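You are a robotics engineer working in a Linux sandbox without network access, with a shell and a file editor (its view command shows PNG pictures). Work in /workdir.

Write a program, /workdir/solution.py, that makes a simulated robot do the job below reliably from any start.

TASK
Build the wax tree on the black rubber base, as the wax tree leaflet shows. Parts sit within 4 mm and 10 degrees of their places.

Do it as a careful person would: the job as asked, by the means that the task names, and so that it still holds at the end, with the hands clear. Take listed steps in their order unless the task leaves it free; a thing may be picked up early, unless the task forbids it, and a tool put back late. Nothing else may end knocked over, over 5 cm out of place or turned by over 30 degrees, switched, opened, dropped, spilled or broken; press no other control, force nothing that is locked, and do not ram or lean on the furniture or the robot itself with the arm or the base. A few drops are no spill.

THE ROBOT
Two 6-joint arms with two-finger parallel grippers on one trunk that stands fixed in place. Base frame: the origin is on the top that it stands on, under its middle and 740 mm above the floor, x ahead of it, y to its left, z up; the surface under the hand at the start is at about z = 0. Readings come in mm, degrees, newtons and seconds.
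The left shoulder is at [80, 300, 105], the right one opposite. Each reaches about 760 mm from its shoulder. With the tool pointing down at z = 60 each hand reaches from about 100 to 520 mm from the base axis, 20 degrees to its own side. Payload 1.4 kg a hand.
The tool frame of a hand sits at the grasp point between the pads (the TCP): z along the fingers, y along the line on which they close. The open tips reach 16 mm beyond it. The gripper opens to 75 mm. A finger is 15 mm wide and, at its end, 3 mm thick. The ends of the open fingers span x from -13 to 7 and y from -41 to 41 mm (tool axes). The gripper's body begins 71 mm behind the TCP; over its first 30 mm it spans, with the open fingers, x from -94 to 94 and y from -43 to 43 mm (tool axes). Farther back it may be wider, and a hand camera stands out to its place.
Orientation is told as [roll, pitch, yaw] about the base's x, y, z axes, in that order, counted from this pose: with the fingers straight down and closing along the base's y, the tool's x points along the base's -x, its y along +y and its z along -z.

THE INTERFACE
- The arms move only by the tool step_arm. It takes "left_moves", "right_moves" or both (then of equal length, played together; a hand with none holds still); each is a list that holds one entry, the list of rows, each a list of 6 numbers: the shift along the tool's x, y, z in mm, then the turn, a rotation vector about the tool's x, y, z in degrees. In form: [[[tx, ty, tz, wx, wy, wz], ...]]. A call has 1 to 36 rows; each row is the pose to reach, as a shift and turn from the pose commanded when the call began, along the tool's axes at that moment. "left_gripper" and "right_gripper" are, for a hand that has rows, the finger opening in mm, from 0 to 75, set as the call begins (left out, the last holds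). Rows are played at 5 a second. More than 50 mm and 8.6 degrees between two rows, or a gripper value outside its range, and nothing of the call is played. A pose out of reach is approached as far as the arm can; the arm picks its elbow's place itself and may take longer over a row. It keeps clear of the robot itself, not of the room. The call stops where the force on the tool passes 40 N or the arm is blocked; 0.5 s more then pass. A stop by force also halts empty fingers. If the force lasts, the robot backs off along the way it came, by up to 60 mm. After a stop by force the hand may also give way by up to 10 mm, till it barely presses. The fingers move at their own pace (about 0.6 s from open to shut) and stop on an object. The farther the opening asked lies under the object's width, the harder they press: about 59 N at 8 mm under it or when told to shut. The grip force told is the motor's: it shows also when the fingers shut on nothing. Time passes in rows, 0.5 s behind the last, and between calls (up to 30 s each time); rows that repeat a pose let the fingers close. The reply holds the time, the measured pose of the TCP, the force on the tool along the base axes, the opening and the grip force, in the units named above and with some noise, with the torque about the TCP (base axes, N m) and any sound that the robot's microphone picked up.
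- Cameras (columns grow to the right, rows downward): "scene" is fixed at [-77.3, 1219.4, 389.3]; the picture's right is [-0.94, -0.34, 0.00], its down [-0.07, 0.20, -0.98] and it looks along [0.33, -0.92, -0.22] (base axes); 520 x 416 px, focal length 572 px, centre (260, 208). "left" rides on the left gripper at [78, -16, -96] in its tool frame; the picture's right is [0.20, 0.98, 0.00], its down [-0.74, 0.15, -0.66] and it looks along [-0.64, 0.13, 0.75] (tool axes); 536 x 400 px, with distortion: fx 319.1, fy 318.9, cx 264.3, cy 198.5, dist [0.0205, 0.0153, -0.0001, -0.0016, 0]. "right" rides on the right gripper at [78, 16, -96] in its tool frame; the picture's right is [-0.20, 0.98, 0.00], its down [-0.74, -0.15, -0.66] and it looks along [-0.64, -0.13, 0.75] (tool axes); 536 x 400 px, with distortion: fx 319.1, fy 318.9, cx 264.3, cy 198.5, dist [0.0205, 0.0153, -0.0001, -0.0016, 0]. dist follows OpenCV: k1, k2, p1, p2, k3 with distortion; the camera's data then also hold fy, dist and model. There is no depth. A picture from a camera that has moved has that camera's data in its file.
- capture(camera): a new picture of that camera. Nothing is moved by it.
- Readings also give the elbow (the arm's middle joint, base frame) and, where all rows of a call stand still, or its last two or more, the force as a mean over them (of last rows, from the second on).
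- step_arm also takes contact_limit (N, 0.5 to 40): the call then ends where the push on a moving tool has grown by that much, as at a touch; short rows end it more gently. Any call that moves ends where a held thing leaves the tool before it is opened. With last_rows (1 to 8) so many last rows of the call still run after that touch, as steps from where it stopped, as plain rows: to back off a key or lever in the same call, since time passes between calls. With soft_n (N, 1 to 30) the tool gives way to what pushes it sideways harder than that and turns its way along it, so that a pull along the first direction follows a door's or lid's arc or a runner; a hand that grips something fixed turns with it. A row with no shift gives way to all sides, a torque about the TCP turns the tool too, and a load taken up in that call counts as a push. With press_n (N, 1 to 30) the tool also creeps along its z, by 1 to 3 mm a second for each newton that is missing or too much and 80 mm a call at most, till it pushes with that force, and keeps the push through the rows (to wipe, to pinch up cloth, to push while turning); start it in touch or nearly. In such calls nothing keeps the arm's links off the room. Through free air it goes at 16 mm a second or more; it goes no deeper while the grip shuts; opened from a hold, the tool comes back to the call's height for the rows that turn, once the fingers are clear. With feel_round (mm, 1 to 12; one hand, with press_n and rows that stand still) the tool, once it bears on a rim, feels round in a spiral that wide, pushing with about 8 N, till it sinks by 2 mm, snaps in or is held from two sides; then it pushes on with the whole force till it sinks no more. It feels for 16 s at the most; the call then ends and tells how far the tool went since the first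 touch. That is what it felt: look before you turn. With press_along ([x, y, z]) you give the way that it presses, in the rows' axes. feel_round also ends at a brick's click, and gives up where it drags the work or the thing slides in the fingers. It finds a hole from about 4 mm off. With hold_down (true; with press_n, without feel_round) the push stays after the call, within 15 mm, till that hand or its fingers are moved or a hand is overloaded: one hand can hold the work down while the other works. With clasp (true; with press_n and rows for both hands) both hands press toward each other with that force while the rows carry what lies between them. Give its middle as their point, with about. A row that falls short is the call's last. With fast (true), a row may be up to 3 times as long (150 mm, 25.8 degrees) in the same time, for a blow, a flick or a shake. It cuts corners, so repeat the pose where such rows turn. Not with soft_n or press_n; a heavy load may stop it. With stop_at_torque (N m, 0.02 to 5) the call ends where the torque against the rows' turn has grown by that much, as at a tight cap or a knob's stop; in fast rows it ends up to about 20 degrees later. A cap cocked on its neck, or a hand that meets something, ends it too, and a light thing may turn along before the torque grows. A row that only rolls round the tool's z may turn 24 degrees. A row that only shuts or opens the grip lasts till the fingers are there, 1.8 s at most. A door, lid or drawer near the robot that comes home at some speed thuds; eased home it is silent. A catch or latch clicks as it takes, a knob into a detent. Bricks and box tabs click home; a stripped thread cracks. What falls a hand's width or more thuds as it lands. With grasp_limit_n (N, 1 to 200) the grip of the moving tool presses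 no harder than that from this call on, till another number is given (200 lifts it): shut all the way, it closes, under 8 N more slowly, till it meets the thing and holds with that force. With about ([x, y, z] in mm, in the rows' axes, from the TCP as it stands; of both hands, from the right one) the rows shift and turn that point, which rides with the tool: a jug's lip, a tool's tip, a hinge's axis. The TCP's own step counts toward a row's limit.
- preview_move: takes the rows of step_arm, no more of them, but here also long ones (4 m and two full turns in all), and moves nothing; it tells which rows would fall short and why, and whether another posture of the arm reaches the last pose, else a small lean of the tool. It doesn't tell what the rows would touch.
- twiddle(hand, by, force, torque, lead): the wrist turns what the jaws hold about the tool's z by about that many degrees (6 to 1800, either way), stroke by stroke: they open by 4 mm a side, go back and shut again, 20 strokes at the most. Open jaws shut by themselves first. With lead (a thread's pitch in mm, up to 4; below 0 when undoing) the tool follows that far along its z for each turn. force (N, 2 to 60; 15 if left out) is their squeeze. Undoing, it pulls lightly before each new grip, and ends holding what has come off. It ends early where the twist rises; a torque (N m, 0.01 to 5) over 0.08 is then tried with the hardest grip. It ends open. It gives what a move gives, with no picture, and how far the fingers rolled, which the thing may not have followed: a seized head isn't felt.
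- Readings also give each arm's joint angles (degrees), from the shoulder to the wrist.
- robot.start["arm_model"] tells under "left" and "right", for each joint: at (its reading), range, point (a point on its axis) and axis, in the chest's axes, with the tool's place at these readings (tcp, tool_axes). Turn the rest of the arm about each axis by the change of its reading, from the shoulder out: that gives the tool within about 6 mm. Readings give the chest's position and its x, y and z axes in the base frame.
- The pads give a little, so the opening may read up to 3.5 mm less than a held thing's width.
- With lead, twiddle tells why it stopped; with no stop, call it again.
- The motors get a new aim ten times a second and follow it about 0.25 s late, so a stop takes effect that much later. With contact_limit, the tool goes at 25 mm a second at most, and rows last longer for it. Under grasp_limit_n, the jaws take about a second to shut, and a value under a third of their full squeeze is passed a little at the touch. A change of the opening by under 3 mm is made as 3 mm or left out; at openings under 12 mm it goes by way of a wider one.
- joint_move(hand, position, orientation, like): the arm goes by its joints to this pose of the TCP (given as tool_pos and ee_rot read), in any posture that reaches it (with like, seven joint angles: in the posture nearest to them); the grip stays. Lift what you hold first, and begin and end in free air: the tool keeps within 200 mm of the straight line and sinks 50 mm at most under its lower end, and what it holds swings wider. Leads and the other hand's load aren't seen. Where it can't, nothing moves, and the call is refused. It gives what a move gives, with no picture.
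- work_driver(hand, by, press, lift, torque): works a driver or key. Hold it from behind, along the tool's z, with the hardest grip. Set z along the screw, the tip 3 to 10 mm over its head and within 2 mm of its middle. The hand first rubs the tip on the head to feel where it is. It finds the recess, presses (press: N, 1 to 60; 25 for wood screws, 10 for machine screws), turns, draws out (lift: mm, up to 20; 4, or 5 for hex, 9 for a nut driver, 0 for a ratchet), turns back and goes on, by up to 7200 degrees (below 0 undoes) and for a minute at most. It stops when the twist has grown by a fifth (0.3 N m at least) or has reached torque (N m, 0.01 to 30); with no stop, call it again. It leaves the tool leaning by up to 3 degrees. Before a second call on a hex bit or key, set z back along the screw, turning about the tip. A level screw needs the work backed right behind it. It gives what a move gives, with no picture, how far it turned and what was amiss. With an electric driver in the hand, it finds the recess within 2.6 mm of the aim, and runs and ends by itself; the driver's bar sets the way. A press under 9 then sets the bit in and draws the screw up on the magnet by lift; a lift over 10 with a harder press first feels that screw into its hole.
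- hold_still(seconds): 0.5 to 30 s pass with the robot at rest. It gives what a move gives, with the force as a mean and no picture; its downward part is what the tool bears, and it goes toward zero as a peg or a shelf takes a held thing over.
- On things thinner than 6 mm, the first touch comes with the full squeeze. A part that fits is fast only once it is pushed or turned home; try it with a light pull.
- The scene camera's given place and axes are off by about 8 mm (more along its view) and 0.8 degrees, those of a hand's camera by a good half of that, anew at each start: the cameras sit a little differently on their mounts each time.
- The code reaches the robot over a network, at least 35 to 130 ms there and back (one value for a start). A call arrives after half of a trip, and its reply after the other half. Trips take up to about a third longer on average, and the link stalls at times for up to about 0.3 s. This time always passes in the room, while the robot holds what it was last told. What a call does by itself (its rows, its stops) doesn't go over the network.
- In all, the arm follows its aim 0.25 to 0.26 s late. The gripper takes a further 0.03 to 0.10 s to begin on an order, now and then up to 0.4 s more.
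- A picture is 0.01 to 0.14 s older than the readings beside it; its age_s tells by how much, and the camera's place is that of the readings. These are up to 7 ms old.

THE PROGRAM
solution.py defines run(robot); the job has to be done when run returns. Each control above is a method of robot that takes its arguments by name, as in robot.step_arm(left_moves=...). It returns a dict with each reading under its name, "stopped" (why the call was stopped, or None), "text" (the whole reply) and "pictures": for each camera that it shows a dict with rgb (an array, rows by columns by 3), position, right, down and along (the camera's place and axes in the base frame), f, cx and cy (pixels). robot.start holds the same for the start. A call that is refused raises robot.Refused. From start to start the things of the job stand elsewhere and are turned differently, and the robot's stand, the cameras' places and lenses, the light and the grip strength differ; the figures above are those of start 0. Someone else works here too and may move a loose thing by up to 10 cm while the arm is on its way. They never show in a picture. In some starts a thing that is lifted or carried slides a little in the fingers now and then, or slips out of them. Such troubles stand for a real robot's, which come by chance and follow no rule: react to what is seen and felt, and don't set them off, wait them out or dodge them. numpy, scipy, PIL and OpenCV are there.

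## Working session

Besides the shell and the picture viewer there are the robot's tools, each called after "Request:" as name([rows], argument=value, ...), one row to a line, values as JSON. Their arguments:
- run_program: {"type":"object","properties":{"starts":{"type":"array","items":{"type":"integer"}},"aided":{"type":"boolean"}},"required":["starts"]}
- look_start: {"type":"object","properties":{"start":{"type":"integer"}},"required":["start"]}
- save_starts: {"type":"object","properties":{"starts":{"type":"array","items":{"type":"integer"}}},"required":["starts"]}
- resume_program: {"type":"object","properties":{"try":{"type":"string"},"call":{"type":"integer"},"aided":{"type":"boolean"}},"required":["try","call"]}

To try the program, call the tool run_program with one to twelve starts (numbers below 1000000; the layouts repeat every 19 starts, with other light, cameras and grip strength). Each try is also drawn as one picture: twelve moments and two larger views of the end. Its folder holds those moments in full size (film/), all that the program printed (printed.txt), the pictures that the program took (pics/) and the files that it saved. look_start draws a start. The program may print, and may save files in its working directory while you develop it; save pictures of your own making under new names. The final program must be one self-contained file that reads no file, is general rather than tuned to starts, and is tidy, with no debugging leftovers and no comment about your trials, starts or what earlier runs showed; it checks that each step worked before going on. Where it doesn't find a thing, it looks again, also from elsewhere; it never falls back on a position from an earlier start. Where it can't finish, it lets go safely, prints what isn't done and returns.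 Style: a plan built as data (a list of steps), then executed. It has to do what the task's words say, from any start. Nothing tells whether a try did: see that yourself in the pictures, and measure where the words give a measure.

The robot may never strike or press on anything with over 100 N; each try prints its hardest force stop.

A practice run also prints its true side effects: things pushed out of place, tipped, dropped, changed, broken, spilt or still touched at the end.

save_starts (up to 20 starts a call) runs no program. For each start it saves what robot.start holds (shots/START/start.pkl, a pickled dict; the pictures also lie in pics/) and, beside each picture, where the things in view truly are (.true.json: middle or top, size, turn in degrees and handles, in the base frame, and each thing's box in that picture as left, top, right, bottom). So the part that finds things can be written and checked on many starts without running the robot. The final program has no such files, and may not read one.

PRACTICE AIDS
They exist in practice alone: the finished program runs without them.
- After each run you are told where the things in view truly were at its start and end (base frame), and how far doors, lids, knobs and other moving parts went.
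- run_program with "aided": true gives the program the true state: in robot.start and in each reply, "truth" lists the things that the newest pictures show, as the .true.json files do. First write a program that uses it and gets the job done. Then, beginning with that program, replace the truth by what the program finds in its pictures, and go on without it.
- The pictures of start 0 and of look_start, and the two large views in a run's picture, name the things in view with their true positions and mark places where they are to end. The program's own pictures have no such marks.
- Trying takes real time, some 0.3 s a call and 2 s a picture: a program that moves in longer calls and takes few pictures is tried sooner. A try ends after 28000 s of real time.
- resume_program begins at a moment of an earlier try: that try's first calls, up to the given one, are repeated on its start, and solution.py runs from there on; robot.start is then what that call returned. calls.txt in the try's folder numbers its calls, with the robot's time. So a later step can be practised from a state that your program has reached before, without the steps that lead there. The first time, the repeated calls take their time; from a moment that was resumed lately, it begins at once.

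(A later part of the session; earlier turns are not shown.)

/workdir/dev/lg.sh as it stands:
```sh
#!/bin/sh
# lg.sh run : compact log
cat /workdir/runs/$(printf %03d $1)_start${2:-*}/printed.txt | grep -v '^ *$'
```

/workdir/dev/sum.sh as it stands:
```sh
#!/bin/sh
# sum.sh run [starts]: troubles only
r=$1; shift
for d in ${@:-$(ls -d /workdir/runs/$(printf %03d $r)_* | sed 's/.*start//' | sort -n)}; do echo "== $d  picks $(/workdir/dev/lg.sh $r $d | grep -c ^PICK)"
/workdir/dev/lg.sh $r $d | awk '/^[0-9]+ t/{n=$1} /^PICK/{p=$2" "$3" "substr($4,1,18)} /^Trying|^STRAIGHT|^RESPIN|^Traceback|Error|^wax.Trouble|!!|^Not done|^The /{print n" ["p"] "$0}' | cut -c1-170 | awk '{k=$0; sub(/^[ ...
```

```bash
cd /workdir; sh dev/sum.sh 30 | grep -v 'joints allow' | cut -c1-170
```

```text
== 46  picks 28
182 [166 left ring(214.6,43.5,5.]    !! DROP 183 ring [301.83 127.69  75.29]
182 [166 left ring(214.6,43.5,5.] Trying again: dropped on purpose.
236 [213 left ring(304.9,349.3,9] Trying again: the ring is not where it should be.
305 [241 left ring(315.4,341.7,3] Trying again: the left hand does not come to rest at its goal.
314 [309 left ring(315.1,341.6,3] Trying again: the ring is not in sight.
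333 [319 left ring(315.2,341.5,3]    !! 334 step_arm {'stopped': 'stopped in row 5 (left hand): the held thing left the tool; the commanded pose is now the measured one',
333 [319 left ring(315.2,341.5,3] Trying again: the left arm was stopped: stopped in row 5 (left hand): the held thing left the tool; the commanded pose is now the measur
1014 [984 left drop(434.7,416.0,5] RESPIN 1017 drop [0.83 5.73 0.09]
1034 [1021 left drop(296.4,411.0,5]    !! 1038 step_arm {'stopped': 'stopped in row 5 (left hand): the held thing left the tool; the commanded pose is now the measured on
1034 [1021 left drop(296.4,411.0,5] Trying again: the left arm was stopped: stopped in row 5 (left hand): the held thing left the tool; the commanded pose is now the meas
1207 [1189 left star(167.5,396.0,-]    !! DROP 1208 star [218.46 394.36 101.61]
1207 [1189 left star(167.5,396.0,-]    !! 1209 step_arm {'heard': 'thud'}
1207 [1189 left star(167.5,396.0,-] Trying again: dropped on purpose.
1216 [1189 left star(167.5,396.0,-] Trying again: no way is seen to set the star on top.
   x3
1222 [1189 left star(167.5,396.0,-] Not done: set the star on top.
TREE bu -0/0 | wh -1/0 | ri +1/0 +1/0 +3/0 +0/0 +0/1 | wh +1/0 | cr -2/0 -1/0 +2/0 -0/1 +0/0 | wh -1/0 | dr -1/0 -2/5 +2/1 +1/0 +1/0
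== 47  picks 39
94 [74 left button(298.8,196.6] Trying again: the left hand does not come to rest at its goal.
   x2
182 [165 left button(301.9,194.3] Trying again: the button is not where it should be.
223 [213 left button(173.8,126.9] Trying again: the button sits badly in the hand.
238 [234 left button(305.6,184.6]    !! 239 step_arm {'stopped': 'stopped in row 5 (left hand): the force on the tool passed its limit at 40 N (the readings are from afte
238 [234 left button(305.6,184.6]    !! 240 joint_move {'stops so far': '1, the hardest at 40 N'}
238 [234 left button(305.6,184.6] Trying again: the left arm was stopped: stopped in row 5 (left hand): the force on the tool passed its limit at 40 N (the readings are f
238 [234 left button(305.6,184.6]    !! 241 step_arm {'stops so far': '1, the hardest at 40 N'}
243 [243 left button(305.8,184.6]    !! 244 step_arm {'stops so far': '1, the hardest at 40 N'}
245 [243 left button(305.8,184.6]    !! 246 step_arm {'stops so far': '1, the hardest at 40 N'}
247 [243 left button(305.8,184.6]    !! 248 step_arm {'stopped': 'stopped in row 5 (left hand): the force on the tool passed its limit at 40 N (the readings are from afte
247 [243 left button(305.8,184.6]    !! 249 joint_move {'stops so far': '2, the hardest at 40 N'}
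247 [243 left button(305.8,184.6] Trying again: the left arm was stopped: stopped in row 5 (left hand): the force on the tool passed its limit at 40 N (the readings are f
247 [243 left button(305.8,184.6]    !! 250 step_arm {'stops so far': '2, the hardest at 40 N'}
252 [252 left button(305.8,184.6]    !! 253 step_arm {'stops so far': '2, the hardest at 40 N'}
252 [252 left button(305.8,184.6]    !! 254 step_arm {'stops so far': '2, the hardest at 40 N'}
255 [252 left button(305.8,184.6]    !! 256 step_arm {'stops so far': '2, the hardest at 40 N'}
257 [252 left button(305.8,184.6]    !! 258 step_arm {'stops so far': '2, the hardest at 40 N'}
259 [252 left button(305.8,184.6]    !! 260 step_arm {'stops so far': '2, the hardest at 40 N'}
261 [252 left button(305.8,184.6]    !! 262 step_arm {'stops so far': '2, the hardest at 40 N'}
263 [252 left button(305.8,184.6]    !! 264 step_arm {'stops so far': '2, the hardest at 40 N'}
265 [252 left button(305.8,184.6]    !! 266 step_arm {'stops so far': '2, the hardest at 40 N'}
267 [252 left button(305.8,184.6]    !! 268 step_arm {'stops so far': '2, the hardest at 40 N'}
269 [252 left button(305.8,184.6]    !! 270 step_arm {'stops so far': '2, the hardest at 40 N'}
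269 [252 left button(305.8,184.6]    !! 271 step_arm {'stops so far': '2, the hardest at 40 N'}
272 [252 left button(305.8,184.6]    !! 273 step_arm {'stops so far': '2, the hardest at 40 N'}
272 [252 left button(305.8,184.6]    !! 274 step_arm {'stops so far': '2, the hardest at 40 N'}
272 [252 left button(305.8,184.6]    !! 275 step_arm {'stops so far': '2, the hardest at 40 N'}
272 [252 left button(305.8,184.6]    !! 276 step_arm {'stops so far': '2, the hardest at 40 N'}
277 [277 left button(297.5,189.5]    !! 278 step_arm {'stops so far': '2, the hardest at 40 N'}
279 [277 left button(297.5,189.5]    !! 280 step_arm {'stops so far': '2, the hardest at 40 N'}
281 [277 left button(297.5,189.5]    !! 282 step_arm {'stops so far': '2, the hardest at 40 N'}
283 [277 left button(297.5,189.5]    !! 284 step_arm {'stops so far': '2, the hardest at 40 N'}
285 [277 left button(297.5,189.5]    !! 286 step_arm {'stops so far': '2, the hardest at 40 N'}
287 [277 left button(297.5,189.5]    !! 288 step_arm {'stops so far': '2, the hardest at 40 N'}
289 [277 left button(297.5,189.5]    !! 290 step_arm {'stops so far': '2, the hardest at 40 N'}
291 [277 left button(297.5,189.5]    !! 292 step_arm {'stops so far': '2, the hardest at 40 N'}
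291 [277 left button(297.5,189.5]    !! 293 step_arm {'stops so far': '2, the hardest at 40 N'}
294 [277 left button(297.5,189.5]    !! 295 step_arm {'stops so far': '2, the hardest at 40 N'}
294 [277 left button(297.5,189.5]    !! 296 step_arm {'stops so far': '2, the hardest at 40 N'}
294 [277 left button(297.5,189.5]    !! 297 step_arm {'stops so far': '2, the hardest at 40 N'}
299 [277 left button(297.5,189.5]    !! 300 step_arm {'stops so far': '2, the hardest at 40 N'}
302 [277 left button(297.5,189.5]    !! 303 step_arm {'stops so far': '2, the hardest at 40 N'}
305 [277 left button(297.5,189.5]    !! 306 step_arm {'stops so far': '2, the hardest at 40 N'}
308 [277 left button(297.5,189.5]    !! 309 step_arm {'stops so far': '2, the hardest at 40 N'}
311 [277 left button(297.5,189.5]    !! 312 step_arm {'stops so far': '2, the hardest at 40 N'}
311 [277 left button(297.5,189.5]    !! 313 step_arm {'stops so far': '2, the hardest at 40 N'}
315 [277 left button(297.5,189.5]    !! 316 step_arm {'stops so far': '2, the hardest at 40 N'}
315 [277 left button(297.5,189.5]    !! 317 step_arm {'stops so far': '2, the hardest at 40 N'}
319 [277 left button(297.5,189.5]    !! 320 step_arm {'stops so far': '2, the hardest at 40 N'}
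322 [322 left wheel(252.7,501.5,]    !! 323 step_arm {'stops so far': '2, the hardest at 40 N'}
322 [322 left wheel(252.7,501.5,]    !! 324 step_arm {'stops so far': '2, the hardest at 40 N'}
322 [322 left wheel(252.7,501.5,]    !! 325 step_arm {'stops so far': '2, the hardest at 40 N'}
322 [322 left wheel(252.7,501.5,]    !! 326 step_arm {'stops so far': '2, the hardest at 40 N'}
322 [322 left wheel(252.7,501.5,]    !! 327 step_arm {'stops so far': '2, the hardest at 40 N'}
328 [322 left wheel(252.7,501.5,]    !! 329 step_arm {'stops so far': '2, the hardest at 40 N'}
330 [322 left wheel(252.7,501.5,]    !! 331 step_arm {'stops so far': '2, the hardest at 40 N'}
332 [322 left wheel(252.7,501.5,]    !! 333 step_arm {'stops so far': '2, the hardest at 40 N'}
334 [322 left wheel(252.7,501.5,]    !! 335 step_arm {'stops so far': '2, the hardest at 40 N'}
336 [322 left wheel(252.7,501.5,]    !! 337 step_arm {'stops so far': '2, the hardest at 40 N'}
338 [322 left wheel(252.7,501.5,]    !! 339 step_arm {'stops so far': '2, the hardest at 40 N'}
340 [322 left wheel(252.7,501.5,]    !! 341 step_arm {'stops so far': '2, the hardest at 40 N'}
340 [322 left wheel(252.7,501.5,]    !! 342 step_arm {'stops so far': '2, the hardest at 40 N'}
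340 [322 left wheel(252.7,501.5,]    !! 343 step_arm {'stops so far': '2, the hardest at 40 N'}
345 [322 left wheel(252.7,501.5,]    !! 346 step_arm {'stops so far': '2, the hardest at 40 N'}
348 [322 left wheel(252.7,501.5,]    !! 349 step_arm {'stops so far': '2, the hardest at 40 N'}
351 [322 left wheel(252.7,501.5,]    !! 352 step_arm {'stops so far': '2, the hardest at 40 N'}
354 [322 left wheel(252.7,501.5,]    !! 355 step_arm {'stops so far': '2, the hardest at 40 N'}
357 [322 left wheel(252.7,501.5,]    !! 358 step_arm {'stops so far': '2, the hardest at 40 N'}
360 [322 left wheel(252.7,501.5,]    !! 361 step_arm {'stops so far': '2, the hardest at 40 N'}
363 [322 left wheel(252.7,501.5,]    !! 364 step_arm {'stops so far': '2, the hardest at 40 N'}
363 [322 left wheel(252.7,501.5,]    !! 365 step_arm {'stops so far': '2, the hardest at 40 N'}
367 [322 left wheel(252.7,501.5,]    !! 368 step_arm {'stops so far': '2, the hardest at 40 N'}
367 [322 left wheel(252.7,501.5,]    !! 369 step_arm {'stops so far': '2, the hardest at 40 N'}
371 [322 left wheel(252.7,501.5,]    !! 372 step_arm {'stops so far': '2, the hardest at 40 N'}
374 [374 left ring(456.6,59.7,5.]    !! 375 step_arm {'stops so far': '2, the hardest at 40 N'}
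374 [374 left ring(456.6,59.7,5.]    !! 376 step_arm {'stops so far': '2, the hardest at 40 N'}
374 [374 left ring(456.6,59.7,5.]    !! 377 step_arm {'stops so far': '2, the hardest at 40 N'}
374 [374 left ring(456.6,59.7,5.]    !! 378 step_arm {'stops so far': '2, the hardest at 40 N'}
379 [374 left ring(456.6,59.7,5.]    !! 380 step_arm {'stops so far': '2, the hardest at 40 N'}
381 [374 left ring(456.6,59.7,5.]    !! 382 step_arm {'stops so far': '2, the hardest at 40 N'}
383 [374 left ring(456.6,59.7,5.]    !! 384 step_arm {'stops so far': '2, the hardest at 40 N'}
385 [374 left ring(456.6,59.7,5.]    !! 386 step_arm {'stops so far': '2, the hardest at 40 N'}
387 [374 left ring(456.6,59.7,5.]    !! 388 step_arm {'stops so far': '2, the hardest at 40 N'}
389 [374 left ring(456.6,59.7,5.]    !! 390 step_arm {'stops so far': '2, the hardest at 40 N'}
391 [374 left ring(456.6,59.7,5.]    !! 392 step_arm {'stops so far': '2, the hardest at 40 N'}
393 [374 left ring(456.6,59.7,5.]    !! 394 step_arm {'stops so far': '2, the hardest at 40 N'}
393 [374 left ring(456.6,59.7,5.]    !! 395 step_arm {'stops so far': '2, the hardest at 40 N'}
396 [374 left ring(456.6,59.7,5.]    !! 397 step_arm {'stops so far': '2, the hardest at 40 N'}
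396 [374 left ring(456.6,59.7,5.]    !! 398 step_arm {'stops so far': '2, the hardest at 40 N'}
396 [374 left ring(456.6,59.7,5.]    !! 399 step_arm {'stops so far': '2, the hardest at 40 N'}
401 [374 left ring(456.6,59.7,5.]    !! 402 step_arm {'stops so far': '2, the hardest at 40 N'}
404 [374 left ring(456.6,59.7,5.]    !! 405 step_arm {'stops so far': '2, the hardest at 40 N'}
407 [374 left ring(456.6,59.7,5.]    !! 408 step_arm {'stops so far': '2, the hardest at 40 N'}
410 [374 left ring(456.6,59.7,5.]    !! 411 step_arm {'stops so far': '2, the hardest at 40 N'}
413 [374 left ring(456.6,59.7,5.]    !! 414 step_arm {'stops so far': '2, the hardest at 40 N'}
413 [374 left ring(456.6,59.7,5.]    !! 415 step_arm {'stops so far': '2, the hardest at 40 N'}
417 [374 left ring(456.6,59.7,5.]    !! 418 step_arm {'stops so far': '2, the hardest at 40 N'}
420 [420 left ring(410.7,59.5,5.]    !! 421 step_arm {'stops so far': '2, the hardest at 40 N'}
420 [420 left ring(410.7,59.5,5.]    !! 422 step_arm {'stops so far': '2, the hardest at 40 N'}
420 [420 left ring(410.7,59.5,5.]    !! 423 step_arm {'stops so far': '2, the hardest at 40 N'}
420 [420 left ring(410.7,59.5,5.]    !! 424 step_arm {'stops so far': '2, the hardest at 40 N'}
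420 [420 left ring(410.7,59.5,5.]    !! 425 step_arm {'stops so far': '2, the hardest at 40 N'}
426 [420 left ring(410.7,59.5,5.]    !! 427 step_arm {'stops so far': '2, the hardest at 40 N'}
428 [420 left ring(410.7,59.5,5.]    !! 429 step_arm {'stops so far': '2, the hardest at 40 N'}
430 [420 left ring(410.7,59.5,5.]    !! 431 step_arm {'stops so far': '2, the hardest at 40 N'}
432 [420 left ring(410.7,59.5,5.]    !! 433 step_arm {'stops so far': '2, the hardest at 40 N'}
434 [420 left ring(410.7,59.5,5.]    !! 435 step_arm {'stops so far': '2, the hardest at 40 N'}
436 [420 left ring(410.7,59.5,5.]    !! 437 step_arm {'stops so far': '2, the hardest at 40 N'}
438 [420 left ring(410.7,59.5,5.]    !! 439 step_arm {'stops so far': '2, the hardest at 40 N'}
438 [420 left ring(410.7,59.5,5.]    !! 440 step_arm {'stops so far': '2, the hardest at 40 N'}
441 [420 left ring(410.7,59.5,5.]    !! 442 step_arm {'stops so far': '2, the hardest at 40 N'}
441 [420 left ring(410.7,59.5,5.]    !! 443 step_arm {'stops so far': '2, the hardest at 40 N'}
441 [420 left ring(410.7,59.5,5.]    !! 444 step_arm {'stops so far': '2, the hardest at 40 N'}
446 [420 left ring(410.7,59.5,5.]    !! 447 step_arm {'stops so far': '2, the hardest at 40 N'}
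449 [420 left ring(410.7,59.5,5.]    !! 450 step_arm {'stops so far': '2, the hardest at 40 N'}
452 [420 left ring(410.7,59.5,5.]    !! 453 step_arm {'stops so far': '2, the hardest at 40 N'}
455 [420 left ring(410.7,59.5,5.]    !! 456 step_arm {'stops so far': '2, the hardest at 40 N'}
458 [420 left ring(410.7,59.5,5.]    !! 459 step_arm {'stops so far': '2, the hardest at 40 N'}
458 [420 left ring(410.7,59.5,5.]    !! 460 step_arm {'stops so far': '2, the hardest at 40 N'}
462 [420 left ring(410.7,59.5,5.]    !! 463 step_arm {'stops so far': '2, the hardest at 40 N'}
465 [465 left ring(364.7,59.1,5.]    !! 466 step_arm {'stops so far': '2, the hardest at 40 N'}
465 [465 left ring(364.7,59.1,5.]    !! 467 step_arm {'stops so far': '2, the hardest at 40 N'}
465 [465 left ring(364.7,59.1,5.]    !! 468 step_arm {'stops so far': '2, the hardest at 40 N'}
465 [465 left ring(364.7,59.1,5.]    !! 469 step_arm {'stops so far': '2, the hardest at 40 N'}
465 [465 left ring(364.7,59.1,5.]    !! 470 step_arm {'stops so far': '2, the hardest at 40 N'}
471 [465 left ring(364.7,59.1,5.]    !! 472 step_arm {'stops so far': '2, the hardest at 40 N'}
473 [465 left ring(364.7,59.1,5.]    !! 474 step_arm {'stops so far': '2, the hardest at 40 N'}
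475 [465 left ring(364.7,59.1,5.]    !! 476 step_arm {'stops so far': '2, the hardest at 40 N'}
477 [465 left ring(364.7,59.1,5.]    !! 478 step_arm {'stops so far': '2, the hardest at 40 N'}
479 [465 left ring(364.7,59.1,5.]    !! 480 step_arm {'stops so far': '2, the hardest at 40 N'}
481 [465 left ring(364.7,59.1,5.]    !! 482 step_arm {'stops so far': '2, the hardest at 40 N'}
481 [465 left ring(364.7,59.1,5.]    !! DROP 482 ring [393.09 232.32 121.19]
481 [465 left ring(364.7,59.1,5.]    !! 483 step_arm {'stops so far': '2, the hardest at 40 N'}
481 [465 left ring(364.7,59.1,5.] Trying again: dropped on purpose.
481 [465 left ring(364.7,59.1,5.]    !! 484 step_arm {'stops so far': '2, the hardest at 40 N'}
486 [465 left ring(364.7,59.1,5.]    !! 487 step_arm {'stops so far': '2, the hardest at 40 N'}
< truncated lines 158-683 >
...2.5,5]    !! 1551 step_arm {'stops so far': '2, the hardest at 40 N'}
1553 [1553 left star(193.6,-6.4,0.]    !! 1554 step_arm {'stops so far': '2, the hardest at 40 N'}
1553 [1553 left star(193.6,-6.4,0.]    !! 1555 step_arm {'stops so far': '2, the hardest at 40 N'}
1553 [1553 left star(193.6,-6.4,0.]    !! 1556 step_arm {'stops so far': '2, the hardest at 40 N'}
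1553 [1553 left star(193.6,-6.4,0.]    !! 1557 step_arm {'stops so far': '2, the hardest at 40 N'}
1553 [1553 left star(193.6,-6.4,0.]    !! 1558 step_arm {'stops so far': '2, the hardest at 40 N'}
1559 [1553 left star(193.6,-6.4,0.]    !! 1560 step_arm {'stops so far': '2, the hardest at 40 N'}
1561 [1553 left star(193.6,-6.4,0.]    !! 1562 step_arm {'stops so far': '2, the hardest at 40 N'}
1563 [1553 left star(193.6,-6.4,0.]    !! 1564 step_arm {'stops so far': '2, the hardest at 40 N'}
1565 [1553 left star(193.6,-6.4,0.]    !! 1566 step_arm {'stops so far': '2, the hardest at 40 N'}
1567 [1553 left star(193.6,-6.4,0.]    !! 1568 step_arm {'stops so far': '2, the hardest at 40 N'}
1569 [1553 left star(193.6,-6.4,0.]    !! 1570 step_arm {'stops so far': '2, the hardest at 40 N'}
1569 [1553 left star(193.6,-6.4,0.]    !! DROP 1570 star [279.63  48.59 120.61]
1569 [1553 left star(193.6,-6.4,0.]    !! 1571 step_arm {'heard': 'thud', 'stops so far': '2, the hardest at 40 N'}
1569 [1553 left star(193.6,-6.4,0.] Trying again: dropped on purpose.
1569 [1553 left star(193.6,-6.4,0.]    !! 1572 step_arm {'stops so far': '2, the hardest at 40 N'}
1574 [1553 left star(193.6,-6.4,0.]    !! 1575 step_arm {'stops so far': '2, the hardest at 40 N'}
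1576 [1553 left star(193.6,-6.4,0.]    !! 1577 step_arm {'stops so far': '2, the hardest at 40 N'}
1578 [1553 left star(193.6,-6.4,0.]    !! 1579 step_arm {'stops so far': '2, the hardest at 40 N'}
1580 [1580 left star(295.5,55.9,24]    !! 1581 step_arm {'stops so far': '2, the hardest at 40 N'}
1582 [1580 left star(295.5,55.9,24]    !! 1583 step_arm {'stops so far': '2, the hardest at 40 N'}
1584 [1580 left star(295.5,55.9,24]    !! 1585 step_arm {'stops so far': '2, the hardest at 40 N'}
1586 [1580 left star(295.5,55.9,24]    !! 1587 step_arm {'stops so far': '2, the hardest at 40 N'}
1588 [1580 left star(295.5,55.9,24]    !! 1589 step_arm {'stops so far': '2, the hardest at 40 N'}
1590 [1580 left star(295.5,55.9,24]    !! 1591 step_arm {'stops so far': '2, the hardest at 40 N'}
1592 [1580 left star(295.5,55.9,24]    !! 1593 step_arm {'stops so far': '2, the hardest at 40 N'}
1592 [1580 left star(295.5,55.9,24]    !! 1594 step_arm {'stops so far': '2, the hardest at 40 N'}
1595 [1580 left star(295.5,55.9,24]    !! 1596 step_arm {'stops so far': '2, the hardest at 40 N'}
1595 [1580 left star(295.5,55.9,24]    !! 1597 step_arm {'stops so far': '2, the hardest at 40 N'}
1595 [1580 left star(295.5,55.9,24]    !! 1598 step_arm {'stops so far': '2, the hardest at 40 N'}
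1600 [1580 left star(295.5,55.9,24]    !! 1601 step_arm {'stops so far': '2, the hardest at 40 N'}
1603 [1580 left star(295.5,55.9,24]    !! 1604 step_arm {'stops so far': '2, the hardest at 40 N'}
1606 [1580 left star(295.5,55.9,24]    !! 1607 step_arm {'stops so far': '2, the hardest at 40 N'}
1609 [1580 left star(295.5,55.9,24]    !! 1610 step_arm {'stops so far': '2, the hardest at 40 N'}
1612 [1580 left star(295.5,55.9,24]    !! 1613 step_arm {'stops so far': '2, the hardest at 40 N'}
1612 [1580 left star(295.5,55.9,24]    !! 1614 step_arm {'stops so far': '2, the hardest at 40 N'}
1616 [1580 left star(295.5,55.9,24]    !! 1617 step_arm {'stops so far': '2, the hardest at 40 N'}
1616 [1580 left star(295.5,55.9,24]    !! 1618 step_arm {'stops so far': '2, the hardest at 40 N'}
1620 [1580 left star(295.5,55.9,24]    !! 1621 step_arm {'stops so far': '2, the hardest at 40 N'}
1623 [1580 left star(295.5,55.9,24]    !! 1624 step_arm {'stops so far': '2, the hardest at 40 N'}
1623 [1580 left star(295.5,55.9,24]    !! 1625 step_arm {'stops so far': '2, the hardest at 40 N'}
1623 [1580 left star(295.5,55.9,24]    !! 1626 step_arm {'stops so far': '2, the hardest at 40 N'}
1623 [1580 left star(295.5,55.9,24]    !! 1627 step_arm {'stops so far': '2, the hardest at 40 N'}
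1623 [1580 left star(295.5,55.9,24]    !! 1628 step_arm {'stops so far': '2, the hardest at 40 N'}
1623 [1580 left star(295.5,55.9,24]    !! 1629 step_arm {'stops so far': '2, the hardest at 40 N'}
1623 [1580 left star(295.5,55.9,24] The wax tree stands as the leaflet shows it.
TREE bu -0/0 | wh +3/0 | ri -0/0 +0/0 -4/7 +5/0 -3/8 | wh -1/0 | cr -1/0 -2/1 +0/0 -1/0 +0/0 | wh -0/0 | dr +4/3 -2/5 +2/1 -0/6 +0/0 | st +0/0
== 48  picks 27
92 [89 left wheel(185.2,153.7,] Trying again: the wheel is not where it should be.
338 [325 left wheel(226.8,311.7,]    !! DROP 340 wheel [414.13 149.28 127.07]
338 [325 left wheel(226.8,311.7,] Trying again: dropped on purpose.
366 [348 left wheel(366.1,89.3,3] Trying again: the left hand does not come to rest at its goal.
600 [586 right crescent(387.6,-16]    !! DROP 601 crescent [ 412.89 -137.79   88.59]
600 [586 right crescent(387.6,-16] Trying again: dropped on purpose.
1035 [994 right star(264.6,-55.2,0] The wax tree stands as the leaflet shows it.
TREE bu -0/0 | wh -2/0 | ri +3/0 +4/7 -0/1 -3/0 -1/0 | wh -1/0 | cr +1/0 +2/0 +2/0 +3/0 +0/0 | wh +2/0 | dr -1/7 -1/5 +1/7 -2/0 -3/7 | st -2/0
== 49  picks 27
151 [148 right ring(382.4,-254.0,] Trying again: the ring is not where it should be.
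549 [535 right crescent(268.9,-22]    !! DROP 550 crescent [ 287.77 -110.18  164.14]
549 [535 right crescent(268.9,-22]    !! 551 step_arm {'heard': 'thud'}
549 [535 right crescent(268.9,-22] Trying again: dropped on purpose.
585 [580 right crescent(296.4,-13] Trying again: the crescent is not where it should be.
627 [592 right crescent(243.0,-13] Trying again: the right hand does not come to rest at its goal.
1163 [1147 right star(430.6,-56.0,0]    !! DROP 1164 star [ 452.55 -102.89  104.04]
1163 [1147 right star(430.6,-56.0,0]    !! 1165 step_arm {'heard': 'thud'}
1163 [1147 right star(430.6,-56.0,0] Trying again: dropped on purpose.
1209 [1172 right star(453.1,-102.8,] The wax tree stands as the leaflet shows it.
TREE bu -0/0 | wh -3/0 | ri -1/1 +5/7 -1/0 -3/0 +2/0 | wh -1/0 | cr -1/0 -1/0 -1/0 -1/0 -0/0 | wh -0/0 | dr +4/6 -1/6 -1/6 +2/0 +0/5 | st +1/0
== 50  picks 26
99 [87 left wheel(330.7,284.5,]    !! DROP 101 wheel [377.77  52.47  88.02]
99 [87 left wheel(330.7,284.5,] Trying again: dropped on purpose.
206 [190 right ring(307.7,-247.0,]    !! DROP 207 ring [ 312.55 -193.28   85.9 ]
206 [190 right ring(307.7,-247.0,] Trying again: dropped on purpose.
497 [465 right ring(327.5,-21.8,3] Trying again: the ring is not where it should be.
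550 [513 right ring(267.6,-150.9,] STRAIGHTEN 550 ring [ 0.49 -0.32  0.98 11.17]
580 [550 right ring(332.4,-54.7,4] STRAIGHTENED 580 ring [ 0.32 -0.76  5.15  5.3 ]
692 [678 right crescent(328.0,-18]    !! moved 693 rubber sprue base [343. -28.  13.] [332.   4.  13.]
694 [678 right crescent(328.0,-18] Trying again: the wheel is not where it should be.
697 [678 right crescent(328.0,-18] RESPIN 700 ring [  0.92  -8.23 105.05]
704 [678 right crescent(328.0,-18]    !! 705 step_arm {'heard': 'thud, thud, thud'}
704 [678 right crescent(328.0,-18]    !! 706 step_arm {'heard': 'thud, thud'}
797 [678 right crescent(328.0,-18] STRAIGHTEN 797 wheel [ 0.19 -0.2   0.12  8.52]
865 [797 right wheel(341.1,2.6,83] STRAIGHTENED 865 wheel [ 0.34 -0.24  0.27  2.23]
896 [797 right wheel(341.1,2.6,83] Trying again: no way is seen to set the crescents into the second wheel.
   x3
1333 [1321 left drop(329.2,141.6,4] Trying again: the drop is not where it should be.
1410 [1369 left star(217.4,83.5,0.] Not done: set the rings into the first wheel.
1410 [1369 left star(217.4,83.5,0.] Not done: set the crescents into the second wheel.
TREE bu -0/0 | wh +1/0 | ri -27/7 +14/7 -7/6 +13/0 +37/8 | wh +2/0 | cr +2/8 +7/0 | wh -2/0 | dr -0/5 +1/6 +2/0 -1/1 -0/0 | st -2/0
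== 51  picks 14
87 [73 left wheel(378.8,312.4,]    !! DROP 88 wheel [370.55 152.49  79.26]
87 [73 left wheel(378.8,312.4,] Trying again: dropped on purpose.
707 [565 left crescent(221.6,-10] Trying again: no way is seen to set the third wheel on the second.
   x3
921 [565 left crescent(221.6,-10] Trying again: no way is seen to set the drops into the third wheel.
   x3
927 [565 left crescent(221.6,-10] Trying again: no way is seen to set the star on top.
   x3
933 [565 left crescent(221.6,-10] Not done: set the third wheel on the second.
933 [565 left crescent(221.6,-10] Not done: set the drops into the third wheel.
933 [565 left crescent(221.6,-10] Not done: set the star on top.
TREE bu +0/0 | wh +3/0 | ri +1/0 +1/0 +1/0 +0/0 -0/0 | wh +0/0 | cr -0/0 +3/8 +1/0 -1/0 +2/0
== 52  picks 25
228 [213 left ring(223.0,-123.0,]    !! DROP 229 ring [329.28 -44.92  94.38]
228 [213 left ring(223.0,-123.0,] Trying again: dropped on purpose.
392 [378 left wheel(228.6,321.6,]    !! DROP 393 wheel [324.69 210.32 115.14]
392 [378 left wheel(228.6,321.6,] Trying again: dropped on purpose.
399 [397 left wheel(515.3,367.9,] Trying again: the wheel is not where it should be.
804 [797 left drop(297.3,278.8,2] Trying again: the drop is not where it should be.
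1084 [1034 left star(189.6,-226.7,] The wax tree stands as the leaflet shows it.
TREE bu -0/0 | wh -1/0 | ri +1/0 +1/0 -0/0 -3/8 +2/0 | wh +1/0 | cr -3/8 -1/0 +2/8 +0/0 +2/2 | wh +1/0 | dr +2/0 +2/8 +4/0 +2/0 -1/0 | st -1/0
== 53  picks 39
382 [367 left wheel(514.1,295.6,]    !! DROP 383 wheel [508.07 296.77  77.3 ]
382 [367 left wheel(514.1,295.6,] Trying again: dropped on purpose.
453 [438 right crescent(170.2,-22]    !! DROP 454 crescent [ 209.67 -182.85   89.61]
453 [438 right crescent(170.2,-22] Trying again: dropped on purpose.
481 [460 right crescent(214.1,-17] Trying again: the right hand does not come to rest at its goal.
   x4
545 [541 right crescent(214.0,-17]    !! 546 ["right hand out of reach, approached as far as the arm can: row 2 (row 2: the arm would meet the robot's body; short by 4.0 
547 [541 right crescent(214.0,-17]    !! 548 ["right hand out of reach, approached as far as the arm can: row 1 (row 1: the arm would meet the robot's body; short by 4.0 
549 [541 right crescent(214.0,-17]    !! 550 ["right hand out of reach, approached as far as the arm can: row 1 (row 1: the arm would meet the robot's body; short by 4.0 
551 [541 right crescent(214.0,-17]    !! 552 ["right hand out of reach, approached as far as the arm can: row 2 (row 2: the arm would meet the robot's body; short by 6.0 
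553 [541 right crescent(214.0,-17]    !! 554 ["right hand out of reach, approached as far as the arm can: row 1 (row 1: the arm would meet the robot's body; short by 7.0 
555 [541 right crescent(214.0,-17] Trying again: the right hand does not come to rest at its goal.
   x2
575 [575 right crescent(213.2,-17]    !! 576 ['right hand out of reach, approached as far as the arm can: row 18 (row 18: joint 4 at its end (1 is at the shoulder); short
589 [575 right crescent(213.2,-17] Trying again: the right hand does not come to rest at its goal.
618 [592 left crescent(213.1,-17] Trying again: the left hand does not come to rest at its goal.
628 [621 right crescent(213.1,-17] Trying again: the crescent is not in sight.
636 [631 right crescent(213.2,-17] Trying again: the right arm fell short.
649 [641 left crescent(213.1,-17] Trying again: the left arm does not reach that far.
669 [652 right crescent(213.0,-17] Trying again: the right hand does not come to rest at its goal.
676 [672 right crescent(212.4,-17]    !! 677 ["right hand out of reach, approached as far as the arm can: row 2 (row 2: the arm would meet the robot's body; short by 7.0 
678 [672 right crescent(212.4,-17]    !! 679 ["right hand out of reach, approached as far as the arm can: row 1 (row 1: the arm would meet the robot's body; short by 6.0 
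680 [672 right crescent(212.4,-17]    !! 681 ["right hand out of reach, approached as far as the arm can: row 1 (row 1: the arm would meet the robot's body; short by 5.0 
682 [672 right crescent(212.4,-17]    !! 683 ["right hand out of reach, approached as far as the arm can: row 1 (row 1: the arm would meet the robot's body; short by 4.0 
684 [672 right crescent(212.4,-17]    !! 685 ["right hand out of reach, approached as far as the arm can: row 1 (row 1: the arm would meet the robot's body; short by 5.0 
686 [672 right crescent(212.4,-17] Trying again: the right hand does not come to rest at its goal.
   x4
750 [746 right crescent(212.1,-17]    !! 751 ["right hand out of reach, approached as far as the arm can: row 3 (row 3: the arm would meet the robot's body; short by 4.0 
752 [746 right crescent(212.1,-17]    !! 753 ["right hand out of reach, approached as far as the arm can: row 1 (row 1: the arm would meet the robot's body; short by 14.0
754 [746 right crescent(212.1,-17]    !! 755 ["right hand out of reach, approached as far as the arm can: row 1 (row 1: the arm would meet the robot's body; short by 11.0
756 [746 right crescent(212.1,-17]    !! 757 ["right hand out of reach, approached as far as the arm can: row 1 (row 1: the arm would meet the robot's body; short by 12.0
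758 [746 right crescent(212.1,-17]    !! 759 ["right hand out of reach, approached as far as the arm can: row 1 (row 1: the arm would meet the robot's body; short by 10.0
760 [746 right crescent(212.1,-17] Trying again: the right hand does not come to rest at its goal.
   x2
784 [780 right crescent(212.1,-17] Trying again: the right arm fell short.
803 [789 right crescent(212.1,-17] Trying again: the right hand does not come to rest at its goal.
   x2
831 [823 left crescent(211.4,-17] Trying again: the crescent is not where it should be.
853 [838 right crescent(211.4,-17] Trying again: the right hand does not come to rest at its goal.
861 [856 right crescent(211.5,-17] Trying again: the crescent is not where it should be.
873 [870 right crescent(210.8,-17]    !! 874 ['right hand out of reach, approached as far as the arm can: row 4 (row 4: joint 6 at its end (1 is at the shoulder); short b
875 [870 right crescent(210.8,-17]    !! 876 ['right hand out of reach, approached as far as the arm can: row 4 (row 4: joint 6 at its end (1 is at the shoulder); short b
877 [870 right crescent(210.8,-17] Trying again: the right arm does not reach that far.
885 [880 right crescent(211.2,-17] Trying again: the crescent is not in sight.
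904 [890 right crescent(211.0,-17] Trying again: the right hand does not come to rest at its goal.
   x2
929 [924 right crescent(210.7,-17] Trying again: the crescent is not in sight.
932 [924 right crescent(210.7,-17] Not done: set the crescents into the second wheel.
932 [924 right crescent(210.7,-17] Not done: set the third wheel on the second.
932 [924 right crescent(210.7,-17] Not done: set the drops into the third wheel.
932 [924 right crescent(210.7,-17] Not done: set the star on top.
TREE bu -0/0 | wh -2/0 | ri +3/0 +1/0 +2/0 +2/0 -2/1 | wh +0/0
```

```bash
cd /workdir && ls runs | tail -20 && ls runs/030_start50 | head -30 && wc -l src/*.py && cat dev/fresh.py dev/drops.py
```

```text
029_start33
029_start34
029_start35
029_start36
029_start37
029_start39
029_start40
029_start41
029_start42
029_start43
029_start44
029_start45
030_start46
030_start47
030_start48
030_start49
030_start50
030_start51
030_start52
030_start53
calls.txt
ck_1022.pkl
ck_105.pkl
ck_1095.pkl
ck_1097.pkl
ck_1142.pkl
ck_1195.pkl
ck_1236.pkl
ck_1280.pkl
ck_1321.pkl
ck_1336.pkl
ck_1369.pkl
ck_1410.pkl
ck_148.pkl
ck_190.pkl
ck_242.pkl
ck_308.pkl
ck_384.pkl
ck_428.pkl
ck_465.pkl
ck_49.pkl
ck_501.pkl
ck_513.pkl
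ck_550.pkl
ck_580.pkl
ck_629.pkl
ck_678.pkl
ck_732.pkl
ck_797.pkl
ck_87.pkl
   108 src/a_geometry.py
   168 src/b_shapes.py
   104 src/c_kinematics.py
   149 src/d_belief.py
   187 src/e_picture.py
   165 src/f_arm.py
   314 src/g_world.py
   223 src/h_pilot.py
   368 src/i_skills.py
   228 src/j_plan.py
  2014 total
exec(open('/workdir/dev/drops.py').read())
seed=int(R.start['pictures']['left']['rgb'].sum())
rr=random.Random(seed)
with_drops(R,[rr.choice([0,1,7,13,19]),rr.choice([2,3,4,5,6,8,9,10,11,12,14,15,16,17,18])],seed)
wax.run(R)
import random
def with_drops(R,picks,seed):
    """lets the part go in mid-carry at the given fresh picks"""
    rnd=random.Random(seed);opk=Fitter.pick;og=Arm.glide;seen=[];due=[]
    def pick(s,arm,t,g,w):
        fresh=not t.parent and not fallen(t.pose)
        n=sum(len(s.sitting(st)) for st in PLAN)
        opk(s,arm,t,g,w)
        if fresh and n in picks and n not in seen:
            seen.append(n);due[:]=[arm]
    def glide(a,g,*b,**k):
        if due and a is due[0] and a.held:
            due.clear();og(a,a.joints+rnd.uniform(.2,.8)*(g-a.joints),*b,**k)
            print('   !! DROP',R.n,a.held.name,a.held.place()[:3,3]);a.grip(a.opening+12);raise Trouble('dropped on purpose')
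        og(a,g,*b,**k)
    Fitter.pick=pick;Arm.glide=glide
```

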